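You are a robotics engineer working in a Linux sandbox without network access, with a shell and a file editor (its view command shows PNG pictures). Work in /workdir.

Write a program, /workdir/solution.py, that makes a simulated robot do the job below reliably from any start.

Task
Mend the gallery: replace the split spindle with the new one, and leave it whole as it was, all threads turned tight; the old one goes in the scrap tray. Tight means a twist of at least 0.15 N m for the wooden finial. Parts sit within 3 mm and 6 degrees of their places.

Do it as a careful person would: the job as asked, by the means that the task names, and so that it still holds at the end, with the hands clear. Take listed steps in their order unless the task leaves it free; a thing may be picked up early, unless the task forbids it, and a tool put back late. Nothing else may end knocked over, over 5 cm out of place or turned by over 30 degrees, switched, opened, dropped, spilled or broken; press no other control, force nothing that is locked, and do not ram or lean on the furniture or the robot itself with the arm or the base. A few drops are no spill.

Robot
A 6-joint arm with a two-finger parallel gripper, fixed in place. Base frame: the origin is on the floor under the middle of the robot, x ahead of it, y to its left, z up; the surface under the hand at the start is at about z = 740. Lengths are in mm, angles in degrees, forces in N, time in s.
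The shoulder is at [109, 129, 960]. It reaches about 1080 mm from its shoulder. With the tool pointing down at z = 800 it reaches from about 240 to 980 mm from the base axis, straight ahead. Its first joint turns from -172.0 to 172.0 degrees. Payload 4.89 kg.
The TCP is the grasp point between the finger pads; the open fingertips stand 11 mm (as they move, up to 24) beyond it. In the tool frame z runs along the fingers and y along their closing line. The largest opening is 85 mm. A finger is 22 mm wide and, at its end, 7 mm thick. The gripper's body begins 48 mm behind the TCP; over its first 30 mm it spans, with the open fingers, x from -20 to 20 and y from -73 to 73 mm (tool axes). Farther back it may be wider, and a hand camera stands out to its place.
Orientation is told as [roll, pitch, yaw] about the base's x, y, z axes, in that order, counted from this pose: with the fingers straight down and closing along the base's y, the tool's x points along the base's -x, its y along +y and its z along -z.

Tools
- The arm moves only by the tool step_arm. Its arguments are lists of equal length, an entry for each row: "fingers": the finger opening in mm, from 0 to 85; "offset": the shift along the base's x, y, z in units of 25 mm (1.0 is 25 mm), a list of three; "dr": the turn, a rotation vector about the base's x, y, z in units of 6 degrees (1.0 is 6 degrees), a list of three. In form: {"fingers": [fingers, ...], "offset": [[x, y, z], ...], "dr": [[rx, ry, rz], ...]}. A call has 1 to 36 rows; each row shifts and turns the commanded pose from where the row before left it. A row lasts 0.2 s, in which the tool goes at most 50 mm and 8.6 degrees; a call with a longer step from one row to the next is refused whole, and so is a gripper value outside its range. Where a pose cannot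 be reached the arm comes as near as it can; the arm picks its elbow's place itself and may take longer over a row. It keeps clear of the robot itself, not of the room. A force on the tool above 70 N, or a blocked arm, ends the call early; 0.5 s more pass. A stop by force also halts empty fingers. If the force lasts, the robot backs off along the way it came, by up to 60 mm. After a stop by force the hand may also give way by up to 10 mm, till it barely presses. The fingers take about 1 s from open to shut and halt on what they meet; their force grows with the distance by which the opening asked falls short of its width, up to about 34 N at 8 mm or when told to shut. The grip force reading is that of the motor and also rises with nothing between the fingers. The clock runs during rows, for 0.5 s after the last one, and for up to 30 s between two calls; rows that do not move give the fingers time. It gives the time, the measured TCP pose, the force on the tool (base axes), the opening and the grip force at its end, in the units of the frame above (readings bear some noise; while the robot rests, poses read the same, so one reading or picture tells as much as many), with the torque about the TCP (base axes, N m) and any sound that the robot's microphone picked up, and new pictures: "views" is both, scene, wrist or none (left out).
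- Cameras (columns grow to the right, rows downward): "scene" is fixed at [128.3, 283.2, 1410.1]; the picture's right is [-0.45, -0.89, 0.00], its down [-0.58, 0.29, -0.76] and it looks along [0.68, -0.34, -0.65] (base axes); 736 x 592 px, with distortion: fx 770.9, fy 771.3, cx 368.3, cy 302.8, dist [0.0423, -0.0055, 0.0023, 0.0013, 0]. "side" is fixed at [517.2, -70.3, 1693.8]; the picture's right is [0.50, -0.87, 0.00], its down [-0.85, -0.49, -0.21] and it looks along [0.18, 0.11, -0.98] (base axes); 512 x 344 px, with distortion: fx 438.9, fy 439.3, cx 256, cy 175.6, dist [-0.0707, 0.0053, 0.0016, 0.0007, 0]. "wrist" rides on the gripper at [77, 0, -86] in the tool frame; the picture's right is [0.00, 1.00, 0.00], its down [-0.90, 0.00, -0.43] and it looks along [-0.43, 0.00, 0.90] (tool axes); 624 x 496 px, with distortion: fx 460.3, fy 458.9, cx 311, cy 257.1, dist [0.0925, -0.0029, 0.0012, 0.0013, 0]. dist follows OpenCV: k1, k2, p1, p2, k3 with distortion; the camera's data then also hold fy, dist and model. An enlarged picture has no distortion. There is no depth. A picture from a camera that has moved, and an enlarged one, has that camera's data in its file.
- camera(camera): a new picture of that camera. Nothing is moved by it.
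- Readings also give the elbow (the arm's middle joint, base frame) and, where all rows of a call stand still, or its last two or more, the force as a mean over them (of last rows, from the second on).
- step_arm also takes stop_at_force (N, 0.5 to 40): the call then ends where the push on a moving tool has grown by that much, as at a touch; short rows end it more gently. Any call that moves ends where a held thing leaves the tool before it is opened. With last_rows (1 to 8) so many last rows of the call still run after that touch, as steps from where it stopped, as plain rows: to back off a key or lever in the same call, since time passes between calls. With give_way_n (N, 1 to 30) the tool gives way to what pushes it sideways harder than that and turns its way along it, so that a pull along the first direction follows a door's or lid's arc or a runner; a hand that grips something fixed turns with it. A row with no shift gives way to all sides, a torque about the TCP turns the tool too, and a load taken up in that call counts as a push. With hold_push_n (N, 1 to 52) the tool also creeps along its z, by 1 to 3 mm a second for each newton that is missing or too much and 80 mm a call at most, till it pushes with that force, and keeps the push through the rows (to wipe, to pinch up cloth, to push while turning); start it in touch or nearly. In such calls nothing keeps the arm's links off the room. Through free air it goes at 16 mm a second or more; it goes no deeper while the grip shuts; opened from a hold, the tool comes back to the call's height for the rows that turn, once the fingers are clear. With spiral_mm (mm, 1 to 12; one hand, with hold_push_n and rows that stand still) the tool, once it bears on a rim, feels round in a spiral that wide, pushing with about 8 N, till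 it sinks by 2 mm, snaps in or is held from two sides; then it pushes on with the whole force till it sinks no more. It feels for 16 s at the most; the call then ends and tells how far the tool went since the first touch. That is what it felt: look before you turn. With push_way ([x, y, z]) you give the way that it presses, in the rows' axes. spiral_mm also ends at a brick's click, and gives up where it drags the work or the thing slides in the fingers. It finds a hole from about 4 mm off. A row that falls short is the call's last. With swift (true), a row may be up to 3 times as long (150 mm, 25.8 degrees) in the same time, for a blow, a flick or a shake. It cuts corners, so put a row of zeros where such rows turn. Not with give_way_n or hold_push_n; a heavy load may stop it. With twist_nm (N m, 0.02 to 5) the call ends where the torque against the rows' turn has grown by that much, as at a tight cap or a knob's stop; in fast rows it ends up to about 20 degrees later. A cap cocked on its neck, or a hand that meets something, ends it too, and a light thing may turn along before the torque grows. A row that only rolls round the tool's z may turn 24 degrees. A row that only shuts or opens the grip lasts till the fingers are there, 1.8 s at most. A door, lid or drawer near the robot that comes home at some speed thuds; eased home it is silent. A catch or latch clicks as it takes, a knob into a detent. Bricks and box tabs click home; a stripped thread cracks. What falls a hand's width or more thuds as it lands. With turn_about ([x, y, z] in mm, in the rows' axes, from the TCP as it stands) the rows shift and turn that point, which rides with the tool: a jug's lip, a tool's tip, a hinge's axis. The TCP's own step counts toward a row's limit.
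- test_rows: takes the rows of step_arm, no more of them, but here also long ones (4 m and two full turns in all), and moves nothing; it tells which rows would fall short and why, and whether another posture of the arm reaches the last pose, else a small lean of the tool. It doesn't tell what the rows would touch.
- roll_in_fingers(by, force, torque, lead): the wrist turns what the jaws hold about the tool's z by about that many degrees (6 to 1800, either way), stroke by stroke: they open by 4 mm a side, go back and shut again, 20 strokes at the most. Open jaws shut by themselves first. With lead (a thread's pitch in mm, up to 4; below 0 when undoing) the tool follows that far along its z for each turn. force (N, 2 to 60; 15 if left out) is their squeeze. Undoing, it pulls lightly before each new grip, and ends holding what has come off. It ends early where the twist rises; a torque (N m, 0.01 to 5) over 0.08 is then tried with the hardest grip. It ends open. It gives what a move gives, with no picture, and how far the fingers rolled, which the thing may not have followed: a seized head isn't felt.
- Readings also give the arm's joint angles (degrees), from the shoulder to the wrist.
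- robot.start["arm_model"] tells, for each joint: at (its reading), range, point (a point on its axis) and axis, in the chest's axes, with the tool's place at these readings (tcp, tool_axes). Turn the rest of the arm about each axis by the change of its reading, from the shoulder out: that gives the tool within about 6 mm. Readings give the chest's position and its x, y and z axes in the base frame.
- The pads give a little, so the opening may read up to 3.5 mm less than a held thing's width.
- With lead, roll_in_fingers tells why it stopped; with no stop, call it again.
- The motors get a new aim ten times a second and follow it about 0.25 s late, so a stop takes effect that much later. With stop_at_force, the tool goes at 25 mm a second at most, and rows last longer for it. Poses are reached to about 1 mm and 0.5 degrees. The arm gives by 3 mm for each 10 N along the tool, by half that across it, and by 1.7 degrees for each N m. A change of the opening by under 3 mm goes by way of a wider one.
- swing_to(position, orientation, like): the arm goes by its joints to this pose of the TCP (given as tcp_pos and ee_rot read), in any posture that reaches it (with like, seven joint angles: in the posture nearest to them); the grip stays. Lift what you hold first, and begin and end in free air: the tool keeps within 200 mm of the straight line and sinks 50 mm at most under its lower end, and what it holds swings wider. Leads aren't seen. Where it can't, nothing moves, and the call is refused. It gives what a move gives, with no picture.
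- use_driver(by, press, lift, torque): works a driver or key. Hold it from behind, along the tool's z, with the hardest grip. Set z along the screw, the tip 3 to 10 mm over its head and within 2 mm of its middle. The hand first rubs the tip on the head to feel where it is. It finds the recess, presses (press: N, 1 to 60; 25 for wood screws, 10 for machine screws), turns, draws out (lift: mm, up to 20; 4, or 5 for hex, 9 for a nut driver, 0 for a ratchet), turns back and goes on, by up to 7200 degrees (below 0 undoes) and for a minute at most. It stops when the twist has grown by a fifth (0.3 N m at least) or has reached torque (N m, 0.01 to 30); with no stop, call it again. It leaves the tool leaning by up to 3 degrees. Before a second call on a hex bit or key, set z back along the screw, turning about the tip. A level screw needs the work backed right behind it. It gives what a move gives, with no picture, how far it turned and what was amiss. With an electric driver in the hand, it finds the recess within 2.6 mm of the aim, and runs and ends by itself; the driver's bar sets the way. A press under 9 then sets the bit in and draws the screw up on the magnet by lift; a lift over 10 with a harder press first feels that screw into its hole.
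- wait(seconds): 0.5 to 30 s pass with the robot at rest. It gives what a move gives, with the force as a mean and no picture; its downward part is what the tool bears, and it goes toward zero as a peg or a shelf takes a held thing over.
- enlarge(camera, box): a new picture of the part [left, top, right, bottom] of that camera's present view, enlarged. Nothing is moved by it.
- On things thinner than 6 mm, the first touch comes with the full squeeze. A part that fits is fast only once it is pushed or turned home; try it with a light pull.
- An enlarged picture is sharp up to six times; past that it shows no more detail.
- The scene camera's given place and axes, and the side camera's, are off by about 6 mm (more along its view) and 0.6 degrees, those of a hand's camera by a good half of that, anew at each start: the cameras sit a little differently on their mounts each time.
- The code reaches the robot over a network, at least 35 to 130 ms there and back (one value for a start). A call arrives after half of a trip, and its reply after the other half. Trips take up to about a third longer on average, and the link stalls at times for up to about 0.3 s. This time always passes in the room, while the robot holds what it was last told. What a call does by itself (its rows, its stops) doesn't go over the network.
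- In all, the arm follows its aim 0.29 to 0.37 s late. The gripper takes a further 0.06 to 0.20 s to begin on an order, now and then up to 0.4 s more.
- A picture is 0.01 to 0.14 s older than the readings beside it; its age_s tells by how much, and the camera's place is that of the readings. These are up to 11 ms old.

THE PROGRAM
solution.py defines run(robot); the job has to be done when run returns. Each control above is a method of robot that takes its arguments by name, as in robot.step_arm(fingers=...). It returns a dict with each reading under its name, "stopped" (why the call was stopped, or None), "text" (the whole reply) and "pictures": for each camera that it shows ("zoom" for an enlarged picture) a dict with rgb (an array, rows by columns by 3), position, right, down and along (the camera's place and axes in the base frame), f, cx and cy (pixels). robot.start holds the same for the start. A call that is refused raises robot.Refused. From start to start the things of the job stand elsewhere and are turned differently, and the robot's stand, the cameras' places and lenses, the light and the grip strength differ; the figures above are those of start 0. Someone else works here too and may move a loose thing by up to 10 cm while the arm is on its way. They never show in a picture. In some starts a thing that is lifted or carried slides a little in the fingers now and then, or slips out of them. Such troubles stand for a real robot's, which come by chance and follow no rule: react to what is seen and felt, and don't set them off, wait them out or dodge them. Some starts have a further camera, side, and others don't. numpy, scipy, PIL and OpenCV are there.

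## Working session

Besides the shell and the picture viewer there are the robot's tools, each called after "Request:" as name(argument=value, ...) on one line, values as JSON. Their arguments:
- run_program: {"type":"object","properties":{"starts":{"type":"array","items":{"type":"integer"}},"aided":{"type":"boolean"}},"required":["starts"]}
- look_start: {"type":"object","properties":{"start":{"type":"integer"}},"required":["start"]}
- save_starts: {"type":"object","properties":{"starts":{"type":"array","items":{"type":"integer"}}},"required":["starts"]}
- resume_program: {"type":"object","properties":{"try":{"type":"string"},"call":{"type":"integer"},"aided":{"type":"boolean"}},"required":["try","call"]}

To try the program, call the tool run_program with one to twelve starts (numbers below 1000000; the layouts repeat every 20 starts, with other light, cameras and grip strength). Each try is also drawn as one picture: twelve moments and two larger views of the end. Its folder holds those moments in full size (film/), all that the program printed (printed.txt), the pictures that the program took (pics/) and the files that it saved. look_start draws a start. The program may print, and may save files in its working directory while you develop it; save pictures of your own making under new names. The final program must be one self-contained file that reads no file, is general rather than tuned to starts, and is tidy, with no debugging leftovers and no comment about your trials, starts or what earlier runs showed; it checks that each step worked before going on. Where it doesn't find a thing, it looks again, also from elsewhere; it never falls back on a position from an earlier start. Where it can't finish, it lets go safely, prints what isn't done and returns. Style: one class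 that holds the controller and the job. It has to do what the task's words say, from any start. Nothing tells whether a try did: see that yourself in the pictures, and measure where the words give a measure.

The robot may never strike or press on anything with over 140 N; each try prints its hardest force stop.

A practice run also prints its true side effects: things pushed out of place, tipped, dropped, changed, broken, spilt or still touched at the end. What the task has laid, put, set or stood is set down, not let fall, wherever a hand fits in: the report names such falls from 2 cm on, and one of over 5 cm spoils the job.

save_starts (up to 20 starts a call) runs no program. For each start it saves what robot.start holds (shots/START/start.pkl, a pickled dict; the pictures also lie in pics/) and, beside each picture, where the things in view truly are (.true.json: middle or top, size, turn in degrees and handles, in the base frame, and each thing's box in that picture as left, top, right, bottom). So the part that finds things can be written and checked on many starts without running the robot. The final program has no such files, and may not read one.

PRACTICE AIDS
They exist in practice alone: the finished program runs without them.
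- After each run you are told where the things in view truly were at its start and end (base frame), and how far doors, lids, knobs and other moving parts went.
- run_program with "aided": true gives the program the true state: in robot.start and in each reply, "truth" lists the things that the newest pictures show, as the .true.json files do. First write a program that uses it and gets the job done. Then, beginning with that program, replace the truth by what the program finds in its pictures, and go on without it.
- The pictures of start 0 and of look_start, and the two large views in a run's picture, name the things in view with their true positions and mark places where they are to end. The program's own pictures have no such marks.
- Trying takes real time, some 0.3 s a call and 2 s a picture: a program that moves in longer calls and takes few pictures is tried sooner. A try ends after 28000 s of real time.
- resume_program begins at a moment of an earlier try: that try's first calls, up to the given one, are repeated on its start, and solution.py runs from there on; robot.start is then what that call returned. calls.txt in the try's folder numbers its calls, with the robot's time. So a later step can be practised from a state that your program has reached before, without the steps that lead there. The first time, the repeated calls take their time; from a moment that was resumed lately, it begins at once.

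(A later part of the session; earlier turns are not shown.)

```bash
cd /workdir && cat src/c_vision.py src/d_motion.py
```

```text
# ------------------------------------------------------------------ vision

def camera_of(picture):
    camera = np.eye(4)
    camera[:3] = np.column_stack([picture[key] for key in ("right", "down", "along", "position")])
    camera[:3, :3] = Rotation.from_matrix(camera[:3, :3]).as_matrix()
    return camera


def make_view(picture, camera):
    """An undistorted picture, its colours relative to the grey around, and the camera's pose."""
    rgb = picture["rgb"].astype(np.float32)
    lens = np.array([[picture["f"], 0, picture["cx"]],
                     [0, picture.get("fy", picture["f"]), picture["cy"]], [0, 0, 1]], float)
    hidden = np.zeros(rgb.shape[:2], np.uint8)
    if picture.get("dist") is not None:
        maps = cv2.initUndistortRectifyMap(lens, np.array(picture["dist"], float), None, lens,
                                           rgb.shape[1::-1], cv2.CV_32FC1)
        rgb = cv2.remap(rgb, *maps, cv2.INTER_CUBIC, borderMode=cv2.BORDER_REPLICATE).clip(0, 255)
        hidden = cv2.remap(hidden, *maps, cv2.INTER_NEAREST, borderValue=1)
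    hidden[:2] = hidden[-2:] = hidden[:, :2] = hidden[:, -2:] = 1

    rgb = cv2.GaussianBlur(rgb, (0, 0), 0.8)
    logs = np.log(rgb + 5)
    warm, red = logs[..., 0] - logs[..., 2], logs[..., 0] - logs[..., 1]
    dull = (warm < 0.5) & (rgb[..., 1] >= np.percentile(rgb[..., 1][warm < 0.5], 60))
    cast = np.median(warm[dull])
    return SimpleNamespace(
        lens=lens, pose=camera, hidden=hidden, rgb=rgb, wood=warm - cast > 0.58,
        warm=warm - cast, red=red - np.median(red[dull]),
        light=logs[..., 1] - np.median(logs[..., 1][dull]),
        chroma=rgb[..., 0] - np.float32(np.exp(cast)) * rgb[..., 2])


def to_pixels(view, local):
    """Pixels of points given in the camera's frame."""
    depth = np.maximum(local[..., 2:], 1.0)
    return local[..., :2] / depth * np.diag(view.lens)[:2] + view.lens[:2, 2]


def project(view, points):
    return to_pixels(view, apply(inv(view.pose), points))


def on_level(view, pixel, z):
    """Where a pixel's ray meets the height z."""
    ray = view.pose[:3, :3] @ inv(view.lens) @ np.append(pixel, 1.0)
    return view.pose[:3, 3] + ray * (z - view.pose[2, 3]) / min(ray[2], -1e-3)


def sample(image, pixels, outside=0.0):
    """An image's values at any array of pixels."""
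    count = pixels.size // 2
    flat = np.zeros((-(-max(count, 1) // 1024) * 1024, 2), np.float32)
    flat[:count] = pixels.reshape(-1, 2).clip(-9, 9000)
    values = cv2.remap(np.asarray(image, np.float32), flat.reshape(-1, 1024, 2), None,
                       cv2.INTER_LINEAR, borderValue=outside)
    return values.ravel()[:count].reshape(pixels.shape[:-1])


def grown(mask, by):
    disc = cv2.getStructuringElement(cv2.MORPH_ELLIPSE, (2 * by + 1, 2 * by + 1))
    return cv2.dilate(mask.astype(np.uint8), disc) > 0


def hulls(view, shape, frame):
    """The corners of each piece's outline, as points of the shape and as pixels."""
    to_camera = inv(view.pose) @ frame
    for piece in shape:
        local = apply(to_camera, piece)
        if local[:, 2].min() > 5:
            pixels = to_pixels(view, local)
            order = cv2.convexHull(pixels.astype(np.float32), returnPoints=False).ravel()
            yield piece[order], pixels[order]


def silhouette(view, shape, frame=np.eye(4)):
    mask = np.zeros(view.hidden.shape, np.uint8)
    for _, pixels in hulls(view, shape, frame):
        cv2.fillConvexPoly(mask, np.round(pixels * 8).astype(np.int32), 1, shift=3)
    return mask > 0


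def outline(view, shape, frame, cover):
    """Points of a shape that lie on its visible outline, with their normals in the picture."""
    points, normals = [np.zeros((0, 3))], [np.zeros((0, 2))]
    for corners, pixels in hulls(view, shape, frame):
        sides = np.roll(pixels, -1, 0) - pixels
        lengths = norm(sides, axis=1) + 1e-6
        ends = np.cumsum(lengths)
        along = np.arange(1.5, min(ends[-1], 9000), 3.0)
        side = np.searchsorted(ends, along)
        back = ((ends[side] - along) / lengths[side])[:, None]
        points.append(corners[side] * back + np.roll(corners, -1, 0)[side] * (1 - back))
        normals.append((sides[:, ::-1] * (1, -1) / lengths[:, None])[side])
    points, normals = np.vstack(points), np.vstack(normals)
    pixels = project(view, apply(frame, points))
    own = silhouette(view, shape, frame)
    free = sample(cover, pixels, 1) == 0
    for step in (2.0, 4.0):
        free &= sample(own, pixels + step * normals) < 0.3
    return points[free], normals[free]


def wood_edges(view, pixels, normals, reach):
    """The nearest clear step from wood to something else along each normal."""
    steps = np.arange(-reach - 3, reach + 3.1, 0.5)
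    rays = pixels[:, None] + steps[:, None] * normals[:, None]
    chroma, warm = sample(view.chroma, rays), sample(view.warm, rays)
    fall = chroma[:, 4:-8] - chroma[:, 8:-4]
    offsets = steps[6:-6]
    fitting = (warm[:, :-12] > 0.5) & (warm[:, 12:] < 0.55) & (sample(view.hidden, rays, 1)[:, 12:] == 0)
    best = np.argmax(fall * fitting * np.exp(-0.5 * (offsets / reach) ** 2), 1)
    near = np.abs(offsets - offsets[best][:, None]) <= 1.5
    rows = np.arange(len(best))
    weights = np.maximum(fall - 0.5 * fall[rows, best][:, None], 0) * near + 1e-9
    found = fitting[rows, best] & (fall[rows, best] > 4)
    return pixels + ((weights @ offsets) / weights.sum(1))[:, None] * normals, found


def fit(views, shape, start, spread, reaches=(8, 4, 2.5, 2.5), others=(), axes=np.eye(4),
        mount_spread=np.zeros(6)):
    """Fit a shape's outline to the wood in the views.

    spread says how far the shape may be off along and about the axes, mount_spread the same for
    the camera (0 holds that axis). others is the shape of the wood around it. The views take the
    new mount. Returns the pose and the share of the outline that lies on an edge.
    """
    pivot = axes.copy()
    pivot[:3, 3] = apply(start, middle(shape))
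    rest = inv(pivot) @ start
    scale = np.concatenate([spread, mount_spread, [1.0]])
    free = scale > 0
    values = np.zeros(13)
    cameras = [view.pose for view in views]
    covers = [grown(view.hidden | silhouette(view, others), 3) for view in views]
    share = 0.0

    def misses(scaled, matches):
        values[free] = scaled * scale[free]
        frame, mount = pivot @ nudge(values[:6]) @ rest, nudge(values[6:12])
        return np.concatenate([
            np.sum((to_pixels(view, apply(inv(camera @ mount) @ frame, points)) - edges) * normals, 1)
            + values[12] for view, camera, (points, normals, edges) in zip(views, cameras, matches)])

    def costs(scaled, matches, reach):
        miss = misses(scaled, matches)
        return np.concatenate([miss / np.sqrt(1 + (miss / (0.3 * reach)) ** 2), 1.5 * scaled])

    for reach in reaches:
        frame, matches, count = pivot @ nudge(values[:6]) @ rest, [], 0
        for view, cover in zip(views, covers):
            points, normals = outline(view, shape, frame, cover)
            edges, found = wood_edges(view, project(view, apply(frame, points)), normals, reach)
            matches.append((points[found], normals[found], edges[found]))
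            count += len(points)
        if sum(len(match[0]) for match in matches) < 12:
            return start, 0.0
        best = least_squares(costs, values[free] / scale[free], args=(matches, reach), max_nfev=25)
        share = np.sum(np.abs(misses(best.x, matches)) < 1.5) / count
        for view, camera in zip(views, cameras):
            view.pose = camera @ nudge(values[6:12])
    return pivot @ nudge(values[:6]) @ rest, share


def overlap(view, shape, frame, others=()):
    """How well a shape's silhouette agrees with the wood at and around it, from 0 to 1."""
    own = silhouette(view, shape, frame)
    margin = int(np.clip(8 * view.lens[0, 0] / norm(frame[:3, 3] - view.pose[:3, 3]), 3, 25))
    region = grown(own, margin) & ~grown(view.hidden | silhouette(view, others), 2)
    return np.sum(own & view.wood & region) / (np.sum((own | view.wood) & region) + 20)


def match(view, image, probes, weights, centres, yaws, count=1):
    """Scores and poses, well apart and the best first, of weighted probe points on an image."""
    to_camera = inv(view.pose)
    local = apply(to_camera, centres).astype(np.float32)
    table = []
    for yaw in yaws:
        offsets = (probes @ (to_camera @ pose(yaw=yaw))[:3, :3].T).astype(np.float32)
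        table.append(sample(image, to_pixels(view, local[:, None] + offsets)) @ weights)
    scores, turns, found = np.max(table, 0), np.argmax(table, 0), []
    while len(found) < count and np.isfinite(scores.max()):
        best = scores.argmax()
        found.append((scores[best], pose(centres[best], yaws[turns[best]])))
        scores[norm(centres - centres[best], axis=1) < 50] = -np.inf
    return found


def around(point, radius, step):
    offsets = np.arange(-radius, radius + 1e-6, step)
    return lattice(offsets, offsets, [0]) + point


def spot_gallery(view, centres, yaws):
    """The gallery's pose as one view shows it, and how sure that is."""
    wood = np.clip((view.warm - 0.4) / 0.6, 0, 1).astype(np.float32)
    size = view.lens[0, 0] / max(view.pose[2, 3] - TABLE_Z, 150) * 0.8
    thin = cv2.GaussianBlur(wood, (0, 0), 4 * size) - cv2.GaussianBlur(wood, (0, 0), 40 * size)
    centres = centres[sample(thin, project(view, centres + (0, 0, RAIL_Z + 7))) > 0.1]
    if not len(centres):
        return None, 0.0
    probes = np.vstack([lattice(np.linspace(-122, 122, 11), [0], [22, RAIL_Z + 7]),
                        lattice(POSTS, [0], [50, 70, 90, FINIAL_Z + 12, FINIAL_Z + 22])])
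    best = (None, 0.0)
    for _, start in match(view, thin, probes, np.ones(len(probes)), centres, yaws, 12):
        frame, share = fit([view], GALLERY, start, (15, 15, 0, 0, 0, 6), (12 * size, 6 * size, 3))
        best = max(best, (frame, share * overlap(view, GALLERY, frame)), key=second)
    frame, quality = best
    if frame is not None and frame[:3, 1] @ frame[:3, 3] < 0:
        frame = frame @ pose(yaw=180)
    return frame, quality


def against_table(view, gallery):
    """Warmth, redness and lightness relative to the table in front of the gallery."""
    pixels = project(view, apply(gallery, solid((-170, 400), (-170, -50), (0, 0), 8)))
    pixels = pixels[sample(view.hidden, pixels, 1) == 0]
    if len(pixels) < 60:
        return view.warm, view.red, view.light
    light = sample(view.light, pixels)
    pixels = pixels[(light >= np.median(light)) & (sample(view.warm, pixels) < 0.4) | (light == light.max())]
    return [image - np.median(sample(image, pixels)) for image in (view.warm, view.red, view.light)]


def spot_tray(view, gallery):
    """The tray's pose as one view shows it, and how sure that is."""
    warm, _, light = against_table(view, gallery)
    steel = np.clip(-warm / 0.3 - light / 1.2, 0, 1) * (warm < 0.1) * (light < -0.1)
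    steel = np.where(view.hidden, 0.3, steel)
    half_x, half_y, height = TRAY_SIZE

    def border(margin, z):
        xs, ys = (-half_x - margin, half_x + margin), (-half_y - margin, half_y + margin)
        return np.vstack([lattice(xs, np.linspace(*ys, 13)[2:-2], [z]), lattice(np.linspace(*xs, 9)[2:-2], ys, [z])])

    inside = np.vstack([border(-3, height - 2), border(-8, 4), border(-25, 4)])
    outside = np.vstack([border(7, height), border(7, 0), border(18, height / 2)])
    probes = np.vstack([inside, outside])
    weights = np.concatenate([np.ones(len(inside)), -np.ones(len(outside))]) / len(inside)
    centres = apply(gallery, solid((-300, 450), (-260, 160), (0, 0), 10))
    _, frame = match(view, steel, probes, weights, centres, np.arange(0, 180, 10))[0]
    score, frame = match(view, steel, probes, weights, around(frame[:3, 3], 12, 1.5),
                         bearing(frame[:, 0]) + np.arange(-9, 10, 1.5))[0]
    pixels = project(view, apply(frame, probes))
    seen = sample(view.hidden, pixels, 1) == 0
    if seen.mean() < 0.55:
        return frame, 0.0
    values = sample(steel, pixels)
    return frame, values[seen & (weights > 0)].mean() - values[seen & (weights < 0)].mean()


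def bare_table(view, gallery, smooth):
    """The mask of what has the table's colour and, if asked, its smoothness."""
    warm, red, light = against_table(view, gallery)
    bare = (warm > -0.11) & (warm < 0.25) & (np.abs(red) < 0.1) & (light > -0.75) & (light < 0.4)
    if smooth:
        grain = np.abs(cv2.GaussianBlur(view.light, (0, 0), 1.5) - cv2.GaussianBlur(view.light, (0, 0), 4))
        bare &= cv2.GaussianBlur(grain, (0, 0), 5) < 0.011
    return bare & ~view.hidden


def view_for(part, view):
    """The view in which only a part's own colour counts as wood; the split spindle is dark red."""
    if not part.dark:
        return view
    tint = cv2.morphologyEx(view.red - 0.2 * view.warm, cv2.MORPH_CLOSE, np.ones((7, 7), np.uint8))
    return SimpleNamespace(**{**vars(view), "warm": 3.5 * tint, "chroma": 100 * tint, "wood": tint > 0.16})


def postures(part, heading):
    """The ways in which a part can rest on the table, with its long side along a heading."""
    if part.shape is RAIL:
        return [pose((0, 0, TABLE_Z), heading)]
    lying = [pose((0, 0, TABLE_Z + part.radius), heading + turn, 90) for turn in (0, 180)]
    return lying + [pose((0, 0, TABLE_Z + part.stands_at))]


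def settle(view, part, frame, pixel, level):
    """Shift a pose to a height at which the part's silhouette is centred on a pixel."""
    target = on_level(view, pixel, level)
    frame = shifted(frame, target - apply(frame, middle(part.shape)))
    own = np.argwhere(silhouette(view, part.shape, frame) & ~view.hidden.astype(bool))
    if norm(target) > 1500 or not len(own):
        return frame, 0
    return shifted(frame, target - on_level(view, own.mean(0)[::-1], level)), len(own)


def spot(view, part, others):
    """Poses at which a view seems to show a loose part, each after its quality, the best first."""
    loose = view.wood & ~grown(view.hidden | silhouette(view, others), 3)
    _, labels, stats, centres = cv2.connectedComponentsWithStats(loose.astype(np.uint8))
    found = []
    for label in 1 + np.argsort(-stats[1:, cv2.CC_STAT_AREA])[:14]:
        area, pixel = stats[label, cv2.CC_STAT_AREA], centres[label]
        if area < 40:
            break
        long_side = 5 * np.linalg.eigh(np.cov(np.nonzero(labels == label)[::-1]))[1][:, 1]
        heading = bearing(on_level(view, pixel + long_side, TABLE_Z) - on_level(view, pixel - long_side, TABLE_Z))
        options = []
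        for posture in postures(part, heading):
            level = apply(posture, middle(part.shape))[2]
            frame, size = settle(view, part, posture, pixel, level)
            if not 0.25 * size < area < 3.5 * size:
                continue
            starts = [(frame, 0)]
            if area > 1.2 * size:
                raised = min((view.pose[2, 3] - level) * (1 - np.sqrt(size / area)), STUD_TOP)
                starts.append((settle(view, part, posture, pixel, level + raised)[0], 15))
            for frame, leeway in starts:
                frame, share = fit([view], part.shape, frame, (8, 8, leeway, 0, 0, 6), (10, 5, 3), others)
                quality = 0.7 * overlap(view, part.shape, frame, others) + 0.3 * share
                options.append((quality - leeway / 300, frame))
        if options:
            found.append(max(options, key=first))
    return sorted((item for item in found if item[0] > 0.5), key=first, reverse=True)

# ----------------------------------------------------------------- the job

class GalleryMender:
    """Drives the robot through the repair. A step that goes wrong raises RuntimeError."""

    def __init__(self, robot):
        self.robot = robot
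        self.reading = robot.start
        self.shoulder = (np.array(robot.start["chest position"], float)
                         + np.array(robot.start["arm_model"]["point"][0]) @ np.array(robot.start["chest axes"]))
        self.aim = self.hand()
        self.doubt = np.array([1.0, 1.0, 1.0, 0.1, 0.1, 0.1])
        self.fingers = float(np.clip(robot.start["opening"], 0, 85))
        self.mount = inv(self.aim) @ camera_of(robot.start["pictures"]["wrist"])
        self.gallery = self.tray = self.table = self.held = self.in_hand = None
        self.rail = self.old = self.new = None
        self.finials, self.parts, self.fixed_wood, self.fixtures, self.behind = [], [], [], [], []

    # ---- moving

    def hand(self):
        roll, pitch, yaw = self.reading["ee_rot"]
        return pose(self.reading["tcp_pos"], yaw, pitch, roll)

    def force(self):
        return np.array(self.reading.get("mean force") or self.reading["force"], float)

    def note(self, reply, noise, unknown):
        """Take in a reply and bring the estimate of the commanded pose up to date.

        Rows count from the commanded pose, which the readings show only with noise and with the
        arm's give. unknown marks the axes along which the call has left it at an unknown place.
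        """
        self.reading = reply
        hand = self.hand()
        give = 0.15 * (self.force() + hand[:3, 2] * (self.force() @ hand[:3, 2]))
        error = np.concatenate([hand[:3, 3] - give - self.aim[:3, 3], turn_between(self.aim, hand)])
        noise = np.array([noise] * 3 + [0.3] * 3)
        self.doubt += np.where(unknown | (np.abs(error) > 4 * noise + 1.5), 1e6, 0.001)
        gain = self.doubt / (self.doubt + noise ** 2)
        self.doubt *= 1 - gain
        point = self.aim[:3, 3] + (gain * error)[:3]
        self.aim = nudge(np.concatenate([STILL, (gain * error)[3:]])) @ self.aim
        self.aim[:3, 3] = point
        if self.held is not None:
            self.held.pose = hand @ self.in_hand
            if reply["opening"] < self.held.width - 7 or "left the tool" in (reply["stopped"] or ""):
                part, self.held = self.held, None
                part.state = "lost"
                raise RuntimeError(f"the {part.name} slipped from the fingers")

    def send(self, poses, **options):
        """Run rows through these poses. Returns why they were stopped, or None."""
        for done in range(0, len(poses), 36):
            rows = [self.aim] + poses[done:done + 36]
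            shifts = np.array([b[:3, 3] - a[:3, 3] for a, b in zip(rows, rows[1:])])
            turns = np.array([turn_between(a, b) for a, b in zip(rows, rows[1:])])
            reply = self.robot.step_arm(fingers=[self.fingers] * len(shifts),
                                        offset=(shifts / 25).round(5).tolist(),
                                        dr=(turns / 6).round(5).tolist(), **options)
            steps = np.abs(np.hstack([shifts, turns])).max(0)
            speed = norm(steps[:3])
            unknown = (steps > 0.3) & bool(reply["stopped"]) | ("hold_push_n" in options)
            self.aim = rows[-1].copy()
            self.note(reply, 0.5 + speed / 20 if speed > 0.3 else 1.5, unknown)
            if reply["stopped"]:
                return reply["stopped"]
        return None

    def way(self, start, goal, speed):
        """Poses from one to the other that keep within the arm's reach and the last joint's range."""
        rolls = [roll_of(self.shoulder, hand) for hand in (start, goal)]
        lean = np.degrees(np.arccos(min(start[:3, 2] @ goal[:3, 2], 1.0)))
        fewest = int(max(norm(goal[:3, 3] - start[:3, 3]) / speed, np.hypot(rolls[1] - rolls[0], lean) / 8)) + 1
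        for count in range(fewest, 3 * fewest + 9):
            poses = [start]
            for share in np.linspace(0, 1, count + 1)[1:]:
                blend = (1 - share) * start + share * goal
                hand = hand_at(self.shoulder, blend[:3, 3], blend[:3, 2], np.interp(share, (0, 1), rolls))
                poses.append(drawn_in(self.shoulder, hand))
            if all(norm(turn_between(a, b)) < 8.3 and norm(a[:3, 3] - b[:3, 3]) < 49
                   for a, b in zip(poses, poses[1:])):
                return poses[1:]
        raise RuntimeError("the arm can't go that way")

    def move(self, goal, speed=45.0, rest=0, **options):
        """A straight move through free air."""
        poses = self.way(self.aim, goal, speed)
        stopped = self.send(poses + poses[-1:] * rest, **options)
        if stopped or norm(self.aim[:3, 3] - poses[-1][:3, 3]) > 8:
            raise RuntimeError(f"a move fell short: {stopped}")

    def rise(self, by, speed=20.0, **options):
        self.move(shifted(self.aim, by * UP), speed, **options)

    def touch(self, depth, force):
        """Go down until something is felt; True if it was."""
        return bool(self.send(self.way(self.aim, shifted(self.aim, -depth * UP), 3.0), stop_at_force=force))

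    def roll(self, by, step=23.9, **options):
        count = int(np.ceil(abs(by) / step))
        return self.send([self.aim @ pose(yaw=by * (k + 1) / count) for k in range(count)], **options)

    def set_fingers(self, opening):
        self.fingers = float(opening)
        self.send([self.aim])

    def press(self, force, spiral):
        """Push down and feel round until the held part has sunk into its place."""
        self.send([self.aim] * 5, hold_push_n=force, spiral_mm=spiral, push_way=[0, 0, -1])

    # ---- keeping clear

    def obstacles(self, but=None):
        boxes = self.fixtures + [bounds(part.shape, part.pose) for part in self.parts
                                 if part is not but and part.state in ("placed", "loose")]
        if self.tray is not None:
            x, y, z = TRAY_SIZE
            walls = [block((-x, x), (side * y, side * (y - 6)), (0, z)) for side in (-1, 1)]
            walls += [block((side * x, side * (x - 6)), (-y, y), (0, z)) for side in (-1, 1)]
            boxes += [bounds(wall, self.tray) for wall in walls]
        return boxes

    def body(self, hand, opening):
        """Points that fill the hand and what it holds."""
        points = hand_points(self.shoulder, hand, opening)
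        if self.held is None:
            return points
        return np.vstack([points, apply(hand @ self.in_hand, self.held.filling)])

    def clearance(self, hand, opening, boxes):
        """How far the hand and what it holds stay from the obstacles; 0 if it can't go there."""
        if not in_reach(self.shoulder, hand) or hand_points(self.shoulder, hand, opening)[:, 2].min() < TABLE_Z - 1:
            return 0.0
        return distance(self.body(hand, opening), boxes)

    def travel(self, goal, rest=0):
        """Go up as far as need be, across, and down to the goal."""
        boxes = self.obstacles() + self.behind
        lowest = max(self.aim[2, 3], goal[2, 3])
        opening = max(self.fingers, self.reading["opening"])
        best = (-1.0, None, None)
        for height in np.arange(lowest, max(lowest, TABLE_Z + 380) + 1, 15):
            start, end = (drawn_in(self.shoulder, shifted(hand, (height - hand[2, 3]) * UP))
                          for hand in (self.aim, goal))
            points = np.vstack([self.body(hand, opening) for hand in [start] + self.way(start, end, 15)])
            best = max(best, (min(distance(points, boxes), points[:, 2].min() - TABLE_Z), start, end), key=first)
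            if best[0] > 14:
                break
        gap, start, end = best
        if gap < 3:
            raise RuntimeError("no free way for the hand")
        speed = 45.0 if self.held is None else 30.0
        if start[2, 3] > self.aim[2, 3] + 1:
            self.move(start, speed)
        if end[2, 3] > goal[2, 3] + 1:
            self.move(end, speed)
        self.move(goal, speed, rest)

    # ---- looking

    def look(self):
        view = make_view(self.robot.camera(camera="wrist")["pictures"]["wrist"], self.hand() @ self.mount)
        view.hidden |= silhouette(view, finger_shape(self.reading["opening"]), self.hand())
        return view

    def look_from(self, hand):
        if self.held is None:
            self.fingers = 85.0
        self.travel(hand, rest=1)
        return self.look()

    def look_past_load(self, view):
        if self.held is not None:
            view.hidden |= grown(silhouette(view, self.held.shape, self.held.pose), 8)
        return view

    def fixed_views(self):
        for name in self.robot.start["pictures"]:
            if name != "wrist":
                picture = self.robot.camera(camera=name)["pictures"][name]
                yield make_view(picture, camera_of(picture))

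    def lookout(self, point, height, aside):
        """A pose of the hand from which its camera looks down on a point of the table."""
        boxes = self.obstacles() + self.behind
        facing, outward = bearing(self.gallery[:, 1]), bearing(point - self.shoulder)
        for yaw, back, pitch in ((facing, 0, 0), (facing, 50, 0), (outward, 50, 0), (facing, 110, -15),
                                 (outward, 110, -15), (facing, 190, -30), (outward, 190, -30)):
            hand = pose((point[0], point[1], TABLE_Z + height), yaw) @ pose(np.add(aside, (-back, 0, 0)), pitch=pitch)
            if self.clearance(hand, 85, boxes) > 14:
                return hand
        return None

    def views_of(self, points, height, asides=(STILL,)):
        for point in points:
            for aside in asides:
                hand = self.lookout(point, height, aside)
                if hand is not None:
                    yield self.look_from(hand)

    def sweep(self, near):
        """Points from above which the whole work place is seen, the nearest first."""
        return sorted(apply(self.gallery, lattice((-160, 70, 300), (-130, 10), [0])), key=lambda p: norm(p - near))

    def wood_around(self, part):
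        return self.fixed_wood + [piece for other in self.parts if other is not part and other.state != "lost"
                                  for piece in placed(other.shape, other.pose)]
```

```bash
cd /workdir && sed -n 1,330p src/e_job.py
```

```text
    # ---- finding things

    def rough_gallery(self):
        """The gallery's place from the fixed cameras, or else from a sweep with the wrist camera."""
        centres, yaws = around((0, 0, TABLE_Z), 1100, 8), np.arange(0, 180, 4)
        start = self.aim.copy()
        for turn in (0, 30, -30, 60, -60, 90, -90):
            hand = pose(yaw=turn) @ start
            if not in_reach(self.shoulder, hand):
                continue
            self.move(hand, rest=1)
            frame, quality = max((spot_gallery(view, centres, yaws) for view in [*self.fixed_views(), self.look()]),
                                 key=second)
            if quality > 0.55:
                return frame
        raise RuntimeError("the gallery is not to be seen")

    def survey(self):
        """Find the gallery, calibrate the wrist camera on it and note what stands around."""
        self.fingers = 85.0
        self.move(shifted(self.aim, max(TABLE_Z + 335 - self.aim[2, 3], 0) * UP))
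        rough = self.rough_gallery()
        views = []
        for hand in SURVEY:
            if in_reach(self.shoulder, rough @ hand):
                self.move(rough @ hand, rest=1)
                views.append(self.look())
                if len(views) == 1:
                    rough, quality = spot_gallery(views[0], around(rough[:3, 3], 60, 3),
                                                  bearing(rough[:, 0]) + np.arange(-6, 7, 2))
                    if quality < 0.4:
                        raise RuntimeError("the gallery is not where it seemed to be")
        camera = views[0].pose
        gallery, share = fit(views, GALLERY, rough, (10, 10, 3, 0, 0, 2), (24, 12, 6, 3, 2.5),
                             mount_spread=(5, 5, 10, 0.6, 0.6, 0.6))
        if share < 0.7:
            raise RuntimeError("the views of the gallery disagree")
        self.mount = self.mount @ inv(camera) @ views[0].pose
        self.gallery = gallery
        self.take_stock(self.split_slot(views))
        self.table = self.map_table(views + list(self.views_of([apply(gallery, (250, -100, 0))], 300)))
        self.find_spare(views[:1])
        self.find_tray()

    def spindle_shades(self, views):
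        """How light each slot's spindle is, compared with the others."""
        shades = []
        for x in SLOTS:
            points = apply(self.gallery, lattice((x - 3.5, x + 3.5), [0], SLOT_Z + np.r_[26:44:2, 66:74:2]))
            values = np.concatenate([sample(np.where(view.hidden, np.nan, view.light), project(view, points), np.nan)
                                     for view in views if view.pose[2, 2] > -0.6])
            shades.append(np.nanmedian(values))
        return np.array(shades) - np.median(shades)

    def split_slot(self, views):
        shades = self.spindle_shades(views)
        if not shades.min() < -0.4:
            raise RuntimeError("no spindle looks split")
        return SLOTS[shades.argmin()]

    def take_stock(self, slot):
        gallery = self.gallery
        self.finials = [new_part(f"{side} finial", FINIAL, gallery @ pose((x, 0, FINIAL_Z)))
                        for side, x in zip(("left", "right"), POSTS)]
        self.rail = new_part("hand rail", RAIL, gallery @ pose((0, 0, RAIL_Z)))
        self.old = new_part("split spindle", SPINDLE, gallery @ pose((slot, 0, SLOT_Z)), dark=True)
        self.new = new_part("new spindle", SPINDLE, self.old.home)
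        self.new.state = "lost"
        self.parts = self.finials + [self.rail, self.old, self.new]
        sound = [placed(SPINDLE, pose((x, 0, SLOT_Z))) for x in SLOTS if x != slot]
        self.fixed_wood = placed(FRAME + sum(sound, []), gallery)
        self.fixtures = [bounds(shape, gallery) for shape in sound + [
            block((-156, 156), (-42, 42), (0, 10)), block((-146, 146), (-19, 19), (0, 30)),
            *(block((x - 11, x + 11), (-11, 11), (0, RAIL_Z)) for x in POSTS),
            *(block((x - 3, x + 3), (-3, 3), (0, STUD_TOP)) for x in POSTS)]]
        # The leaflet leans back behind the gallery; the hand keeps out of the room that it may take.
        self.behind = [bounds(block((-500, 600), (0, 300), (0, 300)), gallery @ pose((0, 45, 0), roll=-26))]

    def map_table(self, views):
        """The outline of the table in front of the gallery, and which of its cells are bare."""
        xs, ys = np.arange(-400, 600, 5.0), np.arange(-400, 60, 5.0)
        points = apply(self.gallery, lattice(xs, ys, [0]))
        bare = np.any([sample(bare_table(view, self.gallery, True), project(view, points)) > 0.9
                       for view in views if view.pose[2, 2] < -0.7], 0).reshape(len(xs), len(ys))
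        wide = cv2.morphologyEx(bare.astype(np.uint8), cv2.MORPH_OPEN, np.ones((8, 8), np.uint8))
        if wide.sum() < 200:
            raise RuntimeError("no free table is to be seen")
        return cv2.convexHull(points[wide.ravel() > 0, :2].astype(np.float32))

    def on_table(self, points):
        """How far within the outline of the table all the points lie."""
        return min(cv2.pointPolygonTest(self.table, point[:2].tolist(), True) for point in points)

    def find_spare(self, views):
        self.locate(self.new, views)
        x, y, z = self.new.pose[:3, 3]
        if tilt_of(self.new.pose) < 12:
            self.fixtures.append(bounds(block((-28, 28), (-28, 28), (0, z - TABLE_Z + TENON)),
                                        pose((x, y, TABLE_Z), bearing(self.gallery[:, 0]))))

    def tray_places(self):
        """Where to look for the tray, and from how high: where it was, where it seems to be, everywhere."""
        if self.tray is not None:
            yield self.tray[:3, 3], 190
        for view in self.fixed_views():
            yield spot_tray(view, self.gallery)[0][:3, 3], 260
        for point in self.sweep(self.hand()[:3, 3]):
            yield point, 260

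    def find_tray(self):
        for point, height in self.tray_places():
            for _ in range(3):
                view = next(self.views_of([point], height), None)
                if view is None:
                    break
                frame, quality = spot_tray(self.look_past_load(view), self.gallery)
                if quality < 0.42:
                    break
                if norm(frame[:3, 3] - point) < 30:
                    self.tray = frame
                    return
                point = frame[:3, 3]
        raise RuntimeError("the scrap tray is not to be seen")

    def locate(self, part, seen=()):
        """Find a loose part: at its last known place first, then all over the work place."""
        last = apply(part.pose, middle(part.shape))
        others = self.wood_around(part)
        if part.state == "loose" and self.measure(part, part.pose, others):
            return
        if not seen and norm((part.pose - part.home)[:2, 3]) < 40 and self.measure(part, part.home, others):
            return
        part.state, unlikely = "lost", []
        for view in chain(seen, self.views_of([last] + self.sweep(last), 290)):
            for quality, guess in spot(view_for(part, view), part, others)[:3]:
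                if self.on_table([apply(guess, middle(part.shape))]) < -15:
                    unlikely.append((quality, guess))
                elif self.measure(part, guess, others):
                    return
        if not any(self.measure(part, guess, others) for _, guess in sorted(unlikely, key=first)[:-5:-1]):
            raise RuntimeError(f"the {part.name} is not to be seen")

    def measure(self, part, guess, others):
        """Fit a part to views from above a guess; True if it is there."""
        views = [view_for(part, view) for view in self.views_of([apply(guess, middle(part.shape))], 200, TRIPOD)]
        if len(views) < 2:
            return False
        options = []
        for start in [guess] + [frame for view in views[1:] for _, frame in spot(view, part, others)[:1]]:
            frame, share = fit(views, part.shape, start, (8, 8, 8, 8, 8, 8), (14, 8, 4, 2.5), others)
            cover = np.median([overlap(view, part.shape, frame, others) for view in views])
            points = apply(frame, part.filling)
            rests = points[:, 2].min() < TABLE_Z + 12 or distance(points, self.obstacles(but=part)) < 8
            if rests and points[:, 2].mean() > TABLE_Z:
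                options.append((min(share, cover + 0.1), frame))
        quality, frame = max(options, key=first, default=(0, None))
        if quality < 0.72:
            return False
        if tilt_of(frame) < 5:
            frame = fit(views, part.shape, pose(frame[:3, 3], bearing(frame[:, 0])), (3, 3, 2, 0, 0, 2),
                        (3, 2.5), others)[0]
        part.pose, part.state = frame, "loose"
        return True

    # ---- taking and setting down

    def come_down(self, part, hand):
        """Bring the open fingers round a part, the last stretch by feel."""
        self.travel(shifted(hand, 45 * UP))
        self.set_fingers(part.width + PLAY)
        if part.state == "loose":
            if overlap(view_for(part, self.look()), part.shape, part.pose, self.wood_around(part)) < 0.5:
                raise RuntimeError(f"the {part.name} has been moved")
        self.move(shifted(hand, 25 * UP), 10)
        self.move(hand, 5, stop_at_force=8)

    def close_on(self, part):
        self.set_fingers(0)
        if self.reading["grasp_force"] < 15:
            self.set_fingers(0)
        if abs(self.reading["opening"] - part.width) > 3.5:
            self.set_fingers(part.width + PLAY)
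            raise RuntimeError(f"the fingers missed the {part.name}")

    def hold(self, part, grip):
        self.held, self.in_hand, part.state = part, inv(grip), "held"

    def pick(self, part):
        opening = part.width + PLAY
        boxes = self.obstacles(but=part)
        options = [(min(self.clearance(shifted(frame @ grip, lift * UP), opening, boxes + room)
                        for lift in (0, 20, 45)), frame, grip)
                   for room in (self.behind, []) for frame, grip in grips(part)]
        gap, frame, grip = next((item for item in options if item[0] > 6), max(options, key=first))
        if gap <= 0:
            raise RuntimeError(f"there is no room to take the {part.name}")
        self.come_down(part, frame @ grip)
        self.close_on(part)
        felt = inv(frame) @ self.hand()
        grip = grip.copy()
        grip[[0, 2], 3] = felt[[0, 2], 3]
        self.hold(part, grip)
        self.rise(TENON + 5 if part.shape is SPINDLE else 25, 4, stop_at_force=15)

    def check_grip(self):
        """See whether the held part has slid or tipped between the fingers, and allow for it."""
        part, hand = self.held, self.hand()
        spread = (0, 1, 6, 0, 4, 0) if part.shape is RAIL else (1.5, 1, 6, 0, 3, 0)
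        frame, share = fit([view_for(part, self.look())], part.shape, part.pose, spread, (16, 8, 4, 3),
                           self.wood_around(part), hand)
        ends = apply(frame, corners_of(part.shape)) - apply(part.pose, corners_of(part.shape))
        if share > 0.6 and norm(ends, axis=1).max() > 3:
            part.pose, self.in_hand = frame, inv(hand) @ frame

    def let_go(self):
        part, self.held = self.held, None
        part.state = "loose"
        self.set_fingers(part.width + PLAY)
        self.rise(45, 12)

    def parking_places(self, part, grip, taken):
        """Poses at which a part can rest in front of the gallery with room for the hand, the best first."""
        facing, home = bearing(self.gallery[:, 0]), apply(inv(self.gallery), part.home[:3, 3])
        if part.shape is RAIL:
            facing += 180 * round(wrap(bearing(part.pose[:, 0]) - facing) / 180)
            turns = [(pose(yaw=facing + turn), abs(turn)) for turn in range(-90, 91, 10)]
        elif tilt_of(grip) > 70:
            turns = [(pose((0, 0, part.radius), facing - 90 + turn, 90), abs(turn)) for turn in (0, 45, -45)]
        else:
            turns = [(pose(yaw=facing + 90 + turn), abs(turn) / 9) for turn in (0, 45, -45, 90, -90)]
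        spots = lattice(np.arange(-160, 400, 10), np.arange(-180, -50, 10), [0])
        costs = np.abs(spots[:, 0] - home[0]) / 2 + np.abs(spots[:, 1] - (-80 if part.shape is RAIL else -130))
        ranked = sorted((cost + extra, k, n) for k, cost in enumerate(costs) for n, (_, extra) in enumerate(turns))
        boxes = self.obstacles(but=part) + self.behind
        taken = taken + boxes + [bounds(block(*((-size, size) for size in TRAY_SIZE)), self.tray)]
        for _, k, n in ranked:
            frame = shifted(turns[n][0], apply(self.gallery, spots[k]))
            if (self.on_table(apply(frame, corners_of(part.shape))) > (8 if part.shape is RAIL else 25)
                    and distance(apply(frame, part.filling), taken) > 14
                    and all(self.clearance(shifted(frame @ grip, lift * UP), part.width + PLAY, boxes) > 10
                            for lift in (0, 35, 70))):
                yield frame

    def park(self, part):
        """Set the held part down on a free bit of table."""
        taken = []
        if part is not self.rail and self.rail.state == "placed" and self.new.state != "placed":
            kept = next(self.parking_places(self.rail, pose((0, 0, 24)), []), None)
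            if kept is not None:
                taken += [bounds(block((-132, 132), (-20, 20), (0, 14)), kept),
                          bounds(block((-35, 35), (-50, 50), (0, 14)), kept)]
        for _ in range(4):
            frame = next(self.parking_places(part, inv(self.in_hand), taken), None)
            if frame is None:
                break
            self.travel(shifted(frame @ inv(self.in_hand), 50 * UP), rest=1)
            self.check_grip()
            hand = frame @ inv(self.in_hand)
            self.move(shifted(hand, 45 * UP), 15)
            if self.touch(53, 3) and self.hand()[2, 3] < hand[2, 3] + 8:
                return self.let_go()
            self.rise(hand[2, 3] + 50 - self.aim[2, 3])
            taken.append(bounds(part.shape, frame))
        raise RuntimeError(f"there is no place to set the {part.name} down")

    def fetch(self, part):
        """Get a part into the hand, held so that it can go where it belongs."""
        for _ in range(4):
            if part.state == "placed" and part.shape is FINIAL:
                return self.unscrew(part)
            if part.state != "held":
                if part.state != "placed":
                    self.locate(part)
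                self.pick(part)
                self.check_grip()
            grip = inv(self.in_hand)
            if part.shape is FINIAL:
                ready = tilt_of(grip) < 3 and norm(grip[:2, 3]) < 1.5
            else:
                ready = part is not self.new or tilt_of(grip) < 55
            if ready:
                return None
            self.park(part)
        raise RuntimeError(f"the {part.name} can't be taken the right way")

    # ---- the threads

    def over_post(self, finial, height, roll):
        return hand_at(self.shoulder, finial.home[:3, 3] + height * UP, UP, roll)

    def comes_free(self):
        """Pull lightly on the gripped finial; if the thread holds it, go back."""
        start = self.aim.copy()
        for lift in (3, 2, 2, 3):
            self.send([shifted(self.aim, lift * UP)] * 3)
            if self.force()[2] < -3.5:
                self.move(start, 5)
                return False
        return True

    def strong_roll(self, **options):
        reply = self.robot.roll_in_fingers(**options)
        self.fingers = float(np.clip(reply["opening"], 0, 85))
        self.note(reply, 0.5, np.ones(6, bool))
        return reply["stopped"] or ""

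    def unscrew(self, finial):
        height = 29 + THREAD_TURNS * THREAD_PITCH
        start = self.over_post(finial, height, STROKE / 2)
        self.come_down(finial, start)
        turns = 0.0
        for _ in range(14):
            self.close_on(finial)
            before = self.hand()[2, 3]
            self.roll(STROKE)
            followed = self.hand()[2, 3] - before > 0.4 * THREAD_PITCH
            if self.comes_free():
                self.hold(finial, pose((0, 0, 29)))
                return self.rise(12, 6)
            turns += followed * STROKE / 360
            self.set_fingers(finial.width + PLAY)
            if turns == 0:
                self.roll(-STROKE / 2)
                self.strong_roll(by=-60, force=60, lead=-THREAD_PITCH)
                self.set_fingers(finial.width + PLAY)
                self.move(start)
            else:
                self.roll(-STROKE)
        raise RuntimeError(f"the {finial.name} doesn't come off")
```

```bash
cd /workdir && sed -n 331,700p src/e_job.py; cat dev/debug.py dev/lib.py dev/sub.py dev/ev.sh
```

```text
    def start_thread(self, finial):
        """Set the held finial on its stud and turn it until the thread holds it."""
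        above = self.over_post(finial, inv(self.in_hand)[2, 3] + STUD_TOP - FINIAL_Z + 14, -STROKE / 2)
        self.travel(shifted(above, 8 * UP))
        for spiral in (3, 4, 5):
            self.move(above, 4)
            if not self.touch(20, 4):
                break
            self.press(6, spiral)
            self.roll(-STROKE + 20, 20, hold_push_n=5)
            if not self.comes_free():
                self.held, finial.state, finial.pose = None, "placed", finial.home
                return
            self.rise(8, 4)
        self.rise(15, 4)
        self.park(finial)
        raise RuntimeError(f"the thread of the {finial.name} doesn't catch")

    def screw_on(self, finial):
        self.fetch(finial)
        self.start_thread(finial)
        start = self.over_post(finial, 29 + THREAD_TURNS * THREAD_PITCH, -STROKE / 2)
        for _ in range(10):
            self.set_fingers(finial.width + PLAY)
            self.roll(roll_of(self.shoulder, self.aim) + STROKE / 2)
            if norm(self.aim[:3, 3] - start[:3, 3]) > 0.3:
                self.move(start, 2)
            self.close_on(finial)
            if self.roll(-STROKE, twist_nm=0.08):
                break
        self.set_fingers(finial.width + PLAY)
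        self.roll(roll_of(self.shoulder, self.aim))
        self.move(self.over_post(finial, 30, 0), 3)
        if not any("twist" in self.strong_roll(by=360, force=20, torque=TIGHT, lead=THREAD_PITCH) for _ in range(3)):
            raise RuntimeError(f"the {finial.name} doesn't come tight")
        self.set_fingers(40)
        self.rise(45, 15)
        self.check_home(finial)

    # ---- the steps

    def front_views(self, xs):
        return [self.look_from(self.gallery @ pose((x, -100, 150), 90, -45)) for x in xs]

    def check_home(self, part):
        """See that a part sits in its place in the gallery."""
        x = apply(inv(self.gallery), part.home[:3, 3])[0]
        views = self.front_views((-70, 70) if part.shape is RAIL else (x - 40, x + 40))
        frame, share = fit(views, part.shape, part.home, (3, 3, 4, 0, 3, 0), (12, 6, 3, 2.5),
                           self.wood_around(part), self.gallery)
        corners = corners_of(part.shape)
        off = apply(frame, corners) - apply(part.home, corners)
        if share < 0.5 or norm(off, axis=1).max() > 3 or off[:, 2].max() > 1.5:
            if part.shape is not FINIAL:
                part.state = "lost"
            raise RuntimeError(f"the {part.name} doesn't sit in its place")
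        part.pose, part.state = part.home, "placed"

    def take_off(self, part):
        if self.held is None:
            self.find_tray()
        self.fetch(part)
        self.park(part)

    def scrap(self, part):
        """Lay the split spindle in the tray."""
        self.fetch(part)
        self.find_tray()
        grip, boxes = inv(self.in_hand), self.obstacles() + self.behind
        front, options = bearing(-self.gallery[:, 1]), []
        for turn in (-90, 90):
            for skew in (0, 12, -12, 24, -24):
                for back in (0, 10, -10):
                    for pitch in (90, 75):
                        yaw = bearing(self.tray[:, 0]) + turn + skew
                        frame = pose(self.tray[:3, 3], yaw, pitch) @ pose((0, 0, -46 - back))
                        low = apply(frame, part.filling)[:, 2].min()
                        frame = shifted(frame, (TABLE_Z + TRAY_FLOOR + 5 - low) * UP)
                        gap = min(self.clearance(shifted(frame @ grip, lift * UP), part.width + PLAY, boxes)
                                  for lift in (0, 25, 50))
                        options.append((min(gap, 12) - abs(wrap(yaw - front)) / 90 - (90 - pitch) / 3, gap, frame))
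        _, gap, frame = max(options, key=first)
        if gap <= 0:
            raise RuntimeError("there is no room to reach into the tray")
        self.travel(shifted(frame @ grip, 45 * UP))
        self.move(shifted(frame @ grip, 25 * UP), 10)
        if not self.touch(40, 3) or self.hand()[2, 3] > (frame @ grip)[2, 3] + 8:
            raise RuntimeError("the tray's floor is not where it was seen")
        self.let_go()
        self.locate(part)
        self.find_tray()
        ends = apply(inv(self.tray) @ part.pose, [(0, 0, 0), (0, 0, 92)])
        if np.any(np.abs(ends) > TRAY_SIZE):
            raise RuntimeError("the split spindle isn't in the tray")

    def put_home(self, part):
        """Set the new spindle in its hole, or the hand rail on its studs."""
        self.fetch(part)
        grip, boxes = inv(self.in_hand), self.obstacles(but=part) + self.behind
        if part.shape is SPINDLE:
            depth, turns = TENON, (90, 75, 105, 0, 180)
        else:
            depth = STUD_TOP - RAIL_Z
            turns = sorted((0, 180), key=lambda turn: -(part.home @ pose(yaw=turn))[:3, 0] @ part.pose[:3, 0])
        frame = next((frame for frame in (part.home @ pose(yaw=turn) for turn in turns)
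                      if in_reach(self.shoulder, frame @ grip)
                      and distance(hand_points(self.shoulder, frame @ grip, part.width + PLAY), boxes) > 0), None)
        if frame is None:
            raise RuntimeError(f"there is no room to set the {part.name} in")
        self.travel(shifted(frame @ grip, (depth + 25) * UP), rest=1)
        self.check_grip()
        hand = frame @ inv(self.in_hand)
        for spiral in (3, 5, 7):
            self.move(shifted(hand, (depth + 12) * UP), 4)
            self.touch(depth + 20, 5)
            for _ in range(2):
                self.press(8, spiral)
                if self.hand()[2, 3] < hand[2, 3] + 4:
                    self.let_go()
                    return self.check_home(part)
            self.rise(hand[2, 3] + depth + 12 - self.aim[2, 3], 4)
        self.rise(15)
        self.park(part)
        raise RuntimeError(f"the {part.name} doesn't go in")

    # ---- the whole

    def back_off(self):
        """After a trouble: free the fingers if they carry nothing, and go up a little."""
        try:
            if self.held is None:
                self.set_fingers(min(max(self.reading["opening"] + 12, 26), 85))
            if self.aim[2, 3] < TABLE_Z + 200:
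                self.rise(40, 5, stop_at_force=20)
        except (RuntimeError, self.robot.Refused) as trouble:
            print(f"While backing off: {trouble}")

    def attempt(self, name, step, *arguments):
        for _ in range(5):
            try:
                step(*arguments)
                return True
            except (RuntimeError, self.robot.Refused) as trouble:
                print(f"{name}: {trouble}")
                self.back_off()
        return False

    def withdraw(self):
        if self.held is not None:
            self.park(self.held)
        self.look_from(self.gallery @ SURVEY[0])

    def mend(self):
        if not self.attempt("Find the things", self.survey):
            print("Not done: nothing was changed, as the things weren't found.")
            return
        steps = [(f"take off the {part.name}", self.take_off, part) for part in self.finials + [self.rail]]
        steps += [("lay the split spindle in the tray", self.scrap, self.old),
                  ("set the new spindle in", self.put_home, self.new),
                  ("put the hand rail back", self.put_home, self.rail)]
        steps += [(f"screw on the {part.name}", self.screw_on, part) for part in self.finials]
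        while steps and self.attempt(*steps[0]):
            steps.pop(0)
        self.attempt("Withdraw", self.withdraw)
        print("Not done: " + "; ".join(step[0] for step in steps) if steps else "The gallery is mended.")


def run(robot):
    GalleryMender(robot).mend()


# ---- development hooks
import pickle, time, traceback, builtins
_log=open('log.txt','w')
def print(*a):
    builtins.print(*a,file=_log,flush=True)
    if str(a[0]).startswith(('Not done','The gallery is')): builtins.print(*a)
np.set_printoptions(suppress=True, precision=1, linewidth=200)
def _loc(m,T):
    if m.gallery is None: return T[:3,3].round(1)
    L=inv(m.gallery)@T
    return f"{L[:3,3].round(1)} y{bearing(L[:,0]):.1f} t{tilt_of(L):.1f}"
def _wrap(name,show=None):
    f=getattr(GalleryMender,name)
    def g(m,*a,**k):
        d=getattr(m,'_d',0); m._d=d+1
        nm=[getattr(x,'name',x if isinstance(x,(int,float,str)) else '') for x in a]
        t=time.process_time()
        try:
            r=f(m,*a,**k)
        except Exception as e:
            print(' '*d+f"!{name}{nm} t={m.reading['time']} call={getattr(m,'_n',0)} hand={_loc(m,m.hand())} o={m.reading['opening']} F={m.force()} {e!r}"); raise
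        finally: m._d=d
        print(' '*d+f"{name}{nm} t={m.reading['time']} call={getattr(m,'_n',0)} hand={_loc(m,m.hand())} o={m.reading['opening']} F={m.force()} r={str(r)[:60] if r is not None else ''} {show(m,*a) if show else ''} cpu={time.process_time()-t:.1f}")
        return r
    setattr(GalleryMender,name,g)
_pp=lambda m,p=None,*a: f"pose={_loc(m,(p or m.held).pose)} {(p or m.held).state}"
for n in 'touch press comes_free strong_roll let_go unscrew start_thread screw_on scrap put_home park'.split(): _wrap(n)
for n in 'measure locate pick check_home check_grip'.split(): _wrap(n,_pp)
_wrap('find_tray',lambda m:_loc(m,m.tray))
_wrap('survey',lambda m:f"G={m.gallery[:3,3]} {bearing(m.gallery[:,0]):.2f} mount={m.mount[:3,3]} table={apply(inv(m.gallery),np.c_[m.table[:,0],np.full(len(m.table),740)]).min(0)}")
_roll=GalleryMender.roll
def roll(m,by,*a,**k):
    z=m.hand()[2,3]; r=_roll(m,by,*a,**k)
    if m.fingers==0: print(f"     roll {by:.0f} dz={m.hand()[2,3]-z:.1f} F={m.force()} T={m.reading['ft_torque'][2]} j6={m.reading['joint angles'][6]} {(r or '')[:60]}")
    return r
GalleryMender.roll=roll
_fit=fit
def fit(views,shape,start,spread,*a,**k):
    r=_fit(views,shape,start,spread,*a,**k)
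    if len(views)>1 or (a and a[0][0]==16): print(f"      fit share={r[1]:.2f} moved={apply(r[0],middle(shape))-apply(start,middle(shape))} turn={turn_between(start,r[0])}")
    return r
class _Robot:
    def __init__(s,r): s._r=r; s.start=r.start; s.Refused=r.Refused; s.m=None; s.k=0; s.truth=None
    def __getattr__(s,n):
        f=getattr(s._r,n)
        def g(**k):
            s.m._n=getattr(s.m,'_n',0)+1
            r=f(**k)
            if n=='camera':
                m=s.m; p=dict(r['pictures'][k['camera']]); rgb=p.pop('rgb')
                name=f"v{m._n:03d}"; cv2.imwrite(name+'.png',rgb[:,:,::-1])
                st={a:b for a,b in vars(m).items() if a!='robot'}
                st=dict(st,parts=[dict(vars(q),shape=None,filling=None) for q in m.parts],held=m.held and m.held.name,finials=None,rail=None,old=None,new=None,fixed_wood=None)
                pickle.dump((p,k['camera'],st,r.get('truth')),open(name+'.pkl','wb'))
                if r.get('truth') and m.held is not None:
                    c=apply(m.held.pose,middle(m.held.shape))
                    T=[t for t in r['truth'] if 'centre' in t and norm(np.array(t['centre'])-c)<20]
                    for t in T: print('      held truth',t['name'],(np.array(t['centre'])-c)@m.hand()[:3,:3],t['tilt'],round(tilt_of(m.held.pose)))
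            elif r.get('stopped') and 'as much as was asked' not in r['stopped']: print('      STOP',n,r['stopped'][:150])
            if 'sound' in r or 'heard' in r.get('text',''): print('      SOUND',[l for l in r['text'].split('\n') if 'sound' in l or 'heard' in l])
            return r
        return g
def run(robot):
    r=_Robot(robot); r.m=GalleryMender(r); r.m.mend()
import sys,glob,json,pickle,types,time,os
import numpy as np, cv2
src=''.join(open(f).read() for f in sorted(glob.glob('/workdir/src/[a-z]_*.py')))
S=types.ModuleType('S'); exec(compile(src,'S','exec'),S.__dict__)
np.set_printoptions(suppress=True,precision=2,linewidth=170)
def truth(s):
    al=[]
    for f in glob.glob(f'/workdir/shots/{s%20}/pics/*.true.json')+glob.glob(f'/workdir/shots/{s%20+20}/pics/*.true.json'): al+=json.load(open(f))['things']
    rail=[t for t in al if t['name']=='gallery hand rail'][0]
    R=S.pose(yaw=rail['yaw']); ab=S.apply(S.inv(R),rail['centre'])
    ab=np.array([round((ab[0]-20)/50)*50+20,round((ab[1]-5)/50)*50+5,740])
    G=R@S.pose(ab)
    t=[t for t in al if t['name']=='scrap tray' and 'top' in t][0]
    return G,S.pose(t['top'][:2]+[740],t['yaw'])
def draw(view,shape,frame,scale=1,img=None,col=(0,255,0)):
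    im=np.clip(view.rgb[:,:,::-1]*1.4,0,255).astype(np.uint8).copy() if img is None else img
    if img is None: im=cv2.resize(im,None,fx=scale,fy=scale,interpolation=cv2.INTER_CUBIC)
    p,n=S.outline(view,shape,frame,view.hidden)
    for q in S.project(view,S.apply(frame,p)):
        cv2.circle(im,tuple(np.round(((q+.5)*scale-.5)*8).astype(int).tolist()),4,col,-1,shift=3)
    return im
def grid(ims,nc,out='/workdir/m.png'):
    H=max(i.shape[0] for i in ims);W=max(i.shape[1] for i in ims)
    M=np.zeros((H*((len(ims)+nc-1)//nc),W*nc,3),np.uint8)
    for k,i in enumerate(ims): M[k//nc*H:k//nc*H+i.shape[0],k%nc*W:k%nc*W+i.shape[1]]=i
    cv2.imwrite(out,M)
def load_views(d):
    out,pics=pickle.load(open(d+'/views.pkl','rb')); V=[]
    for p,h,o in out:
        M0=S.inv(out[0][1])@S.camera_of(out[0][0]); v=S.make_view(p,h@M0); v.hidden|=S.silhouette(v,S.finger_shape(o),h); v.hand=h; V.append(v)
    return V
def six(T):
    from scipy.spatial.transform import Rotation
    return np.concatenate([T[:3,3],Rotation.from_matrix(T[:3,:3]).as_rotvec(degrees=True)])
def load(run,n):
    """view, state, truth of picture n of a debug run"""
    f=f'/workdir/runs/{run}/v{n:03d}'
    p,cam,st,tr=pickle.load(open(f+'.pkl','rb')); p=dict(p,rgb=cv2.imread(f+'.png')[:,:,::-1].copy())
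    r=st['reading']; a,b,c=r['ee_rot']; hand=S.pose(r['tcp_pos'],c,b,a)
    if cam=='wrist':
        v=S.make_view(p,hand@st['mount']); v.hidden|=S.silhouette(v,S.finger_shape(r['opening']),hand)
    else: v=S.make_view(p,S.camera_of(p))
    v.hand=hand; v.cam=cam
    return v,st,tr
def heat(a,lo,hi):
    return cv2.applyColorMap(np.clip((a-lo)/(hi-lo)*255,0,255).astype(np.uint8),cv2.COLORMAP_TURBO)
def mender(st):
    m=S.GalleryMender.__new__(S.GalleryMender); m.__dict__.update(st)
    if m.gallery is not None and st['parts']:
        keep=(m.fixtures,); m.take_stock(-36); m.fixtures=keep[0]
        for p,d in zip(m.parts,st['parts']): p.pose,p.state=d['pose'],d['state']
        m.held=next((p for p in m.parts if p.name==st['held']),None)
    return m
def loc(m,T):
    L=S.inv(m.gallery)@T
    return f"{L[:3,3].round(1)} y{S.bearing(L[:,0]):.1f} t{S.tilt_of(L):.1f}"
def sub(f,pairs):
    f='/workdir/'+f
    s=open(f).read()
    for a,b in pairs:
        if isinstance(a,tuple):
            i=s.index(a[0]); j=s.index(a[1],i) if a[1] else len(s); s=s[:i]+b+s[j:]
        else:
            assert a in s,a
            s=s.replace(a,b)
    open(f,'w').write(s)
#!/bin/sh
# events of a run
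for d in /workdir/runs/$1_start*; do f=$d/log.txt; [ -f $f ] || f=$d/printed.txt; echo "== $(basename $d) $(tail -1 $d/printed.txt | cut -c1-100)"; grep -E '^ *!|SOUND|left the tool|MOVED' $f | sed 's/ F=\[[^]]*\]//; s/RuntimeError//' | cut -c1-190 | head -${2:-8}; done
```

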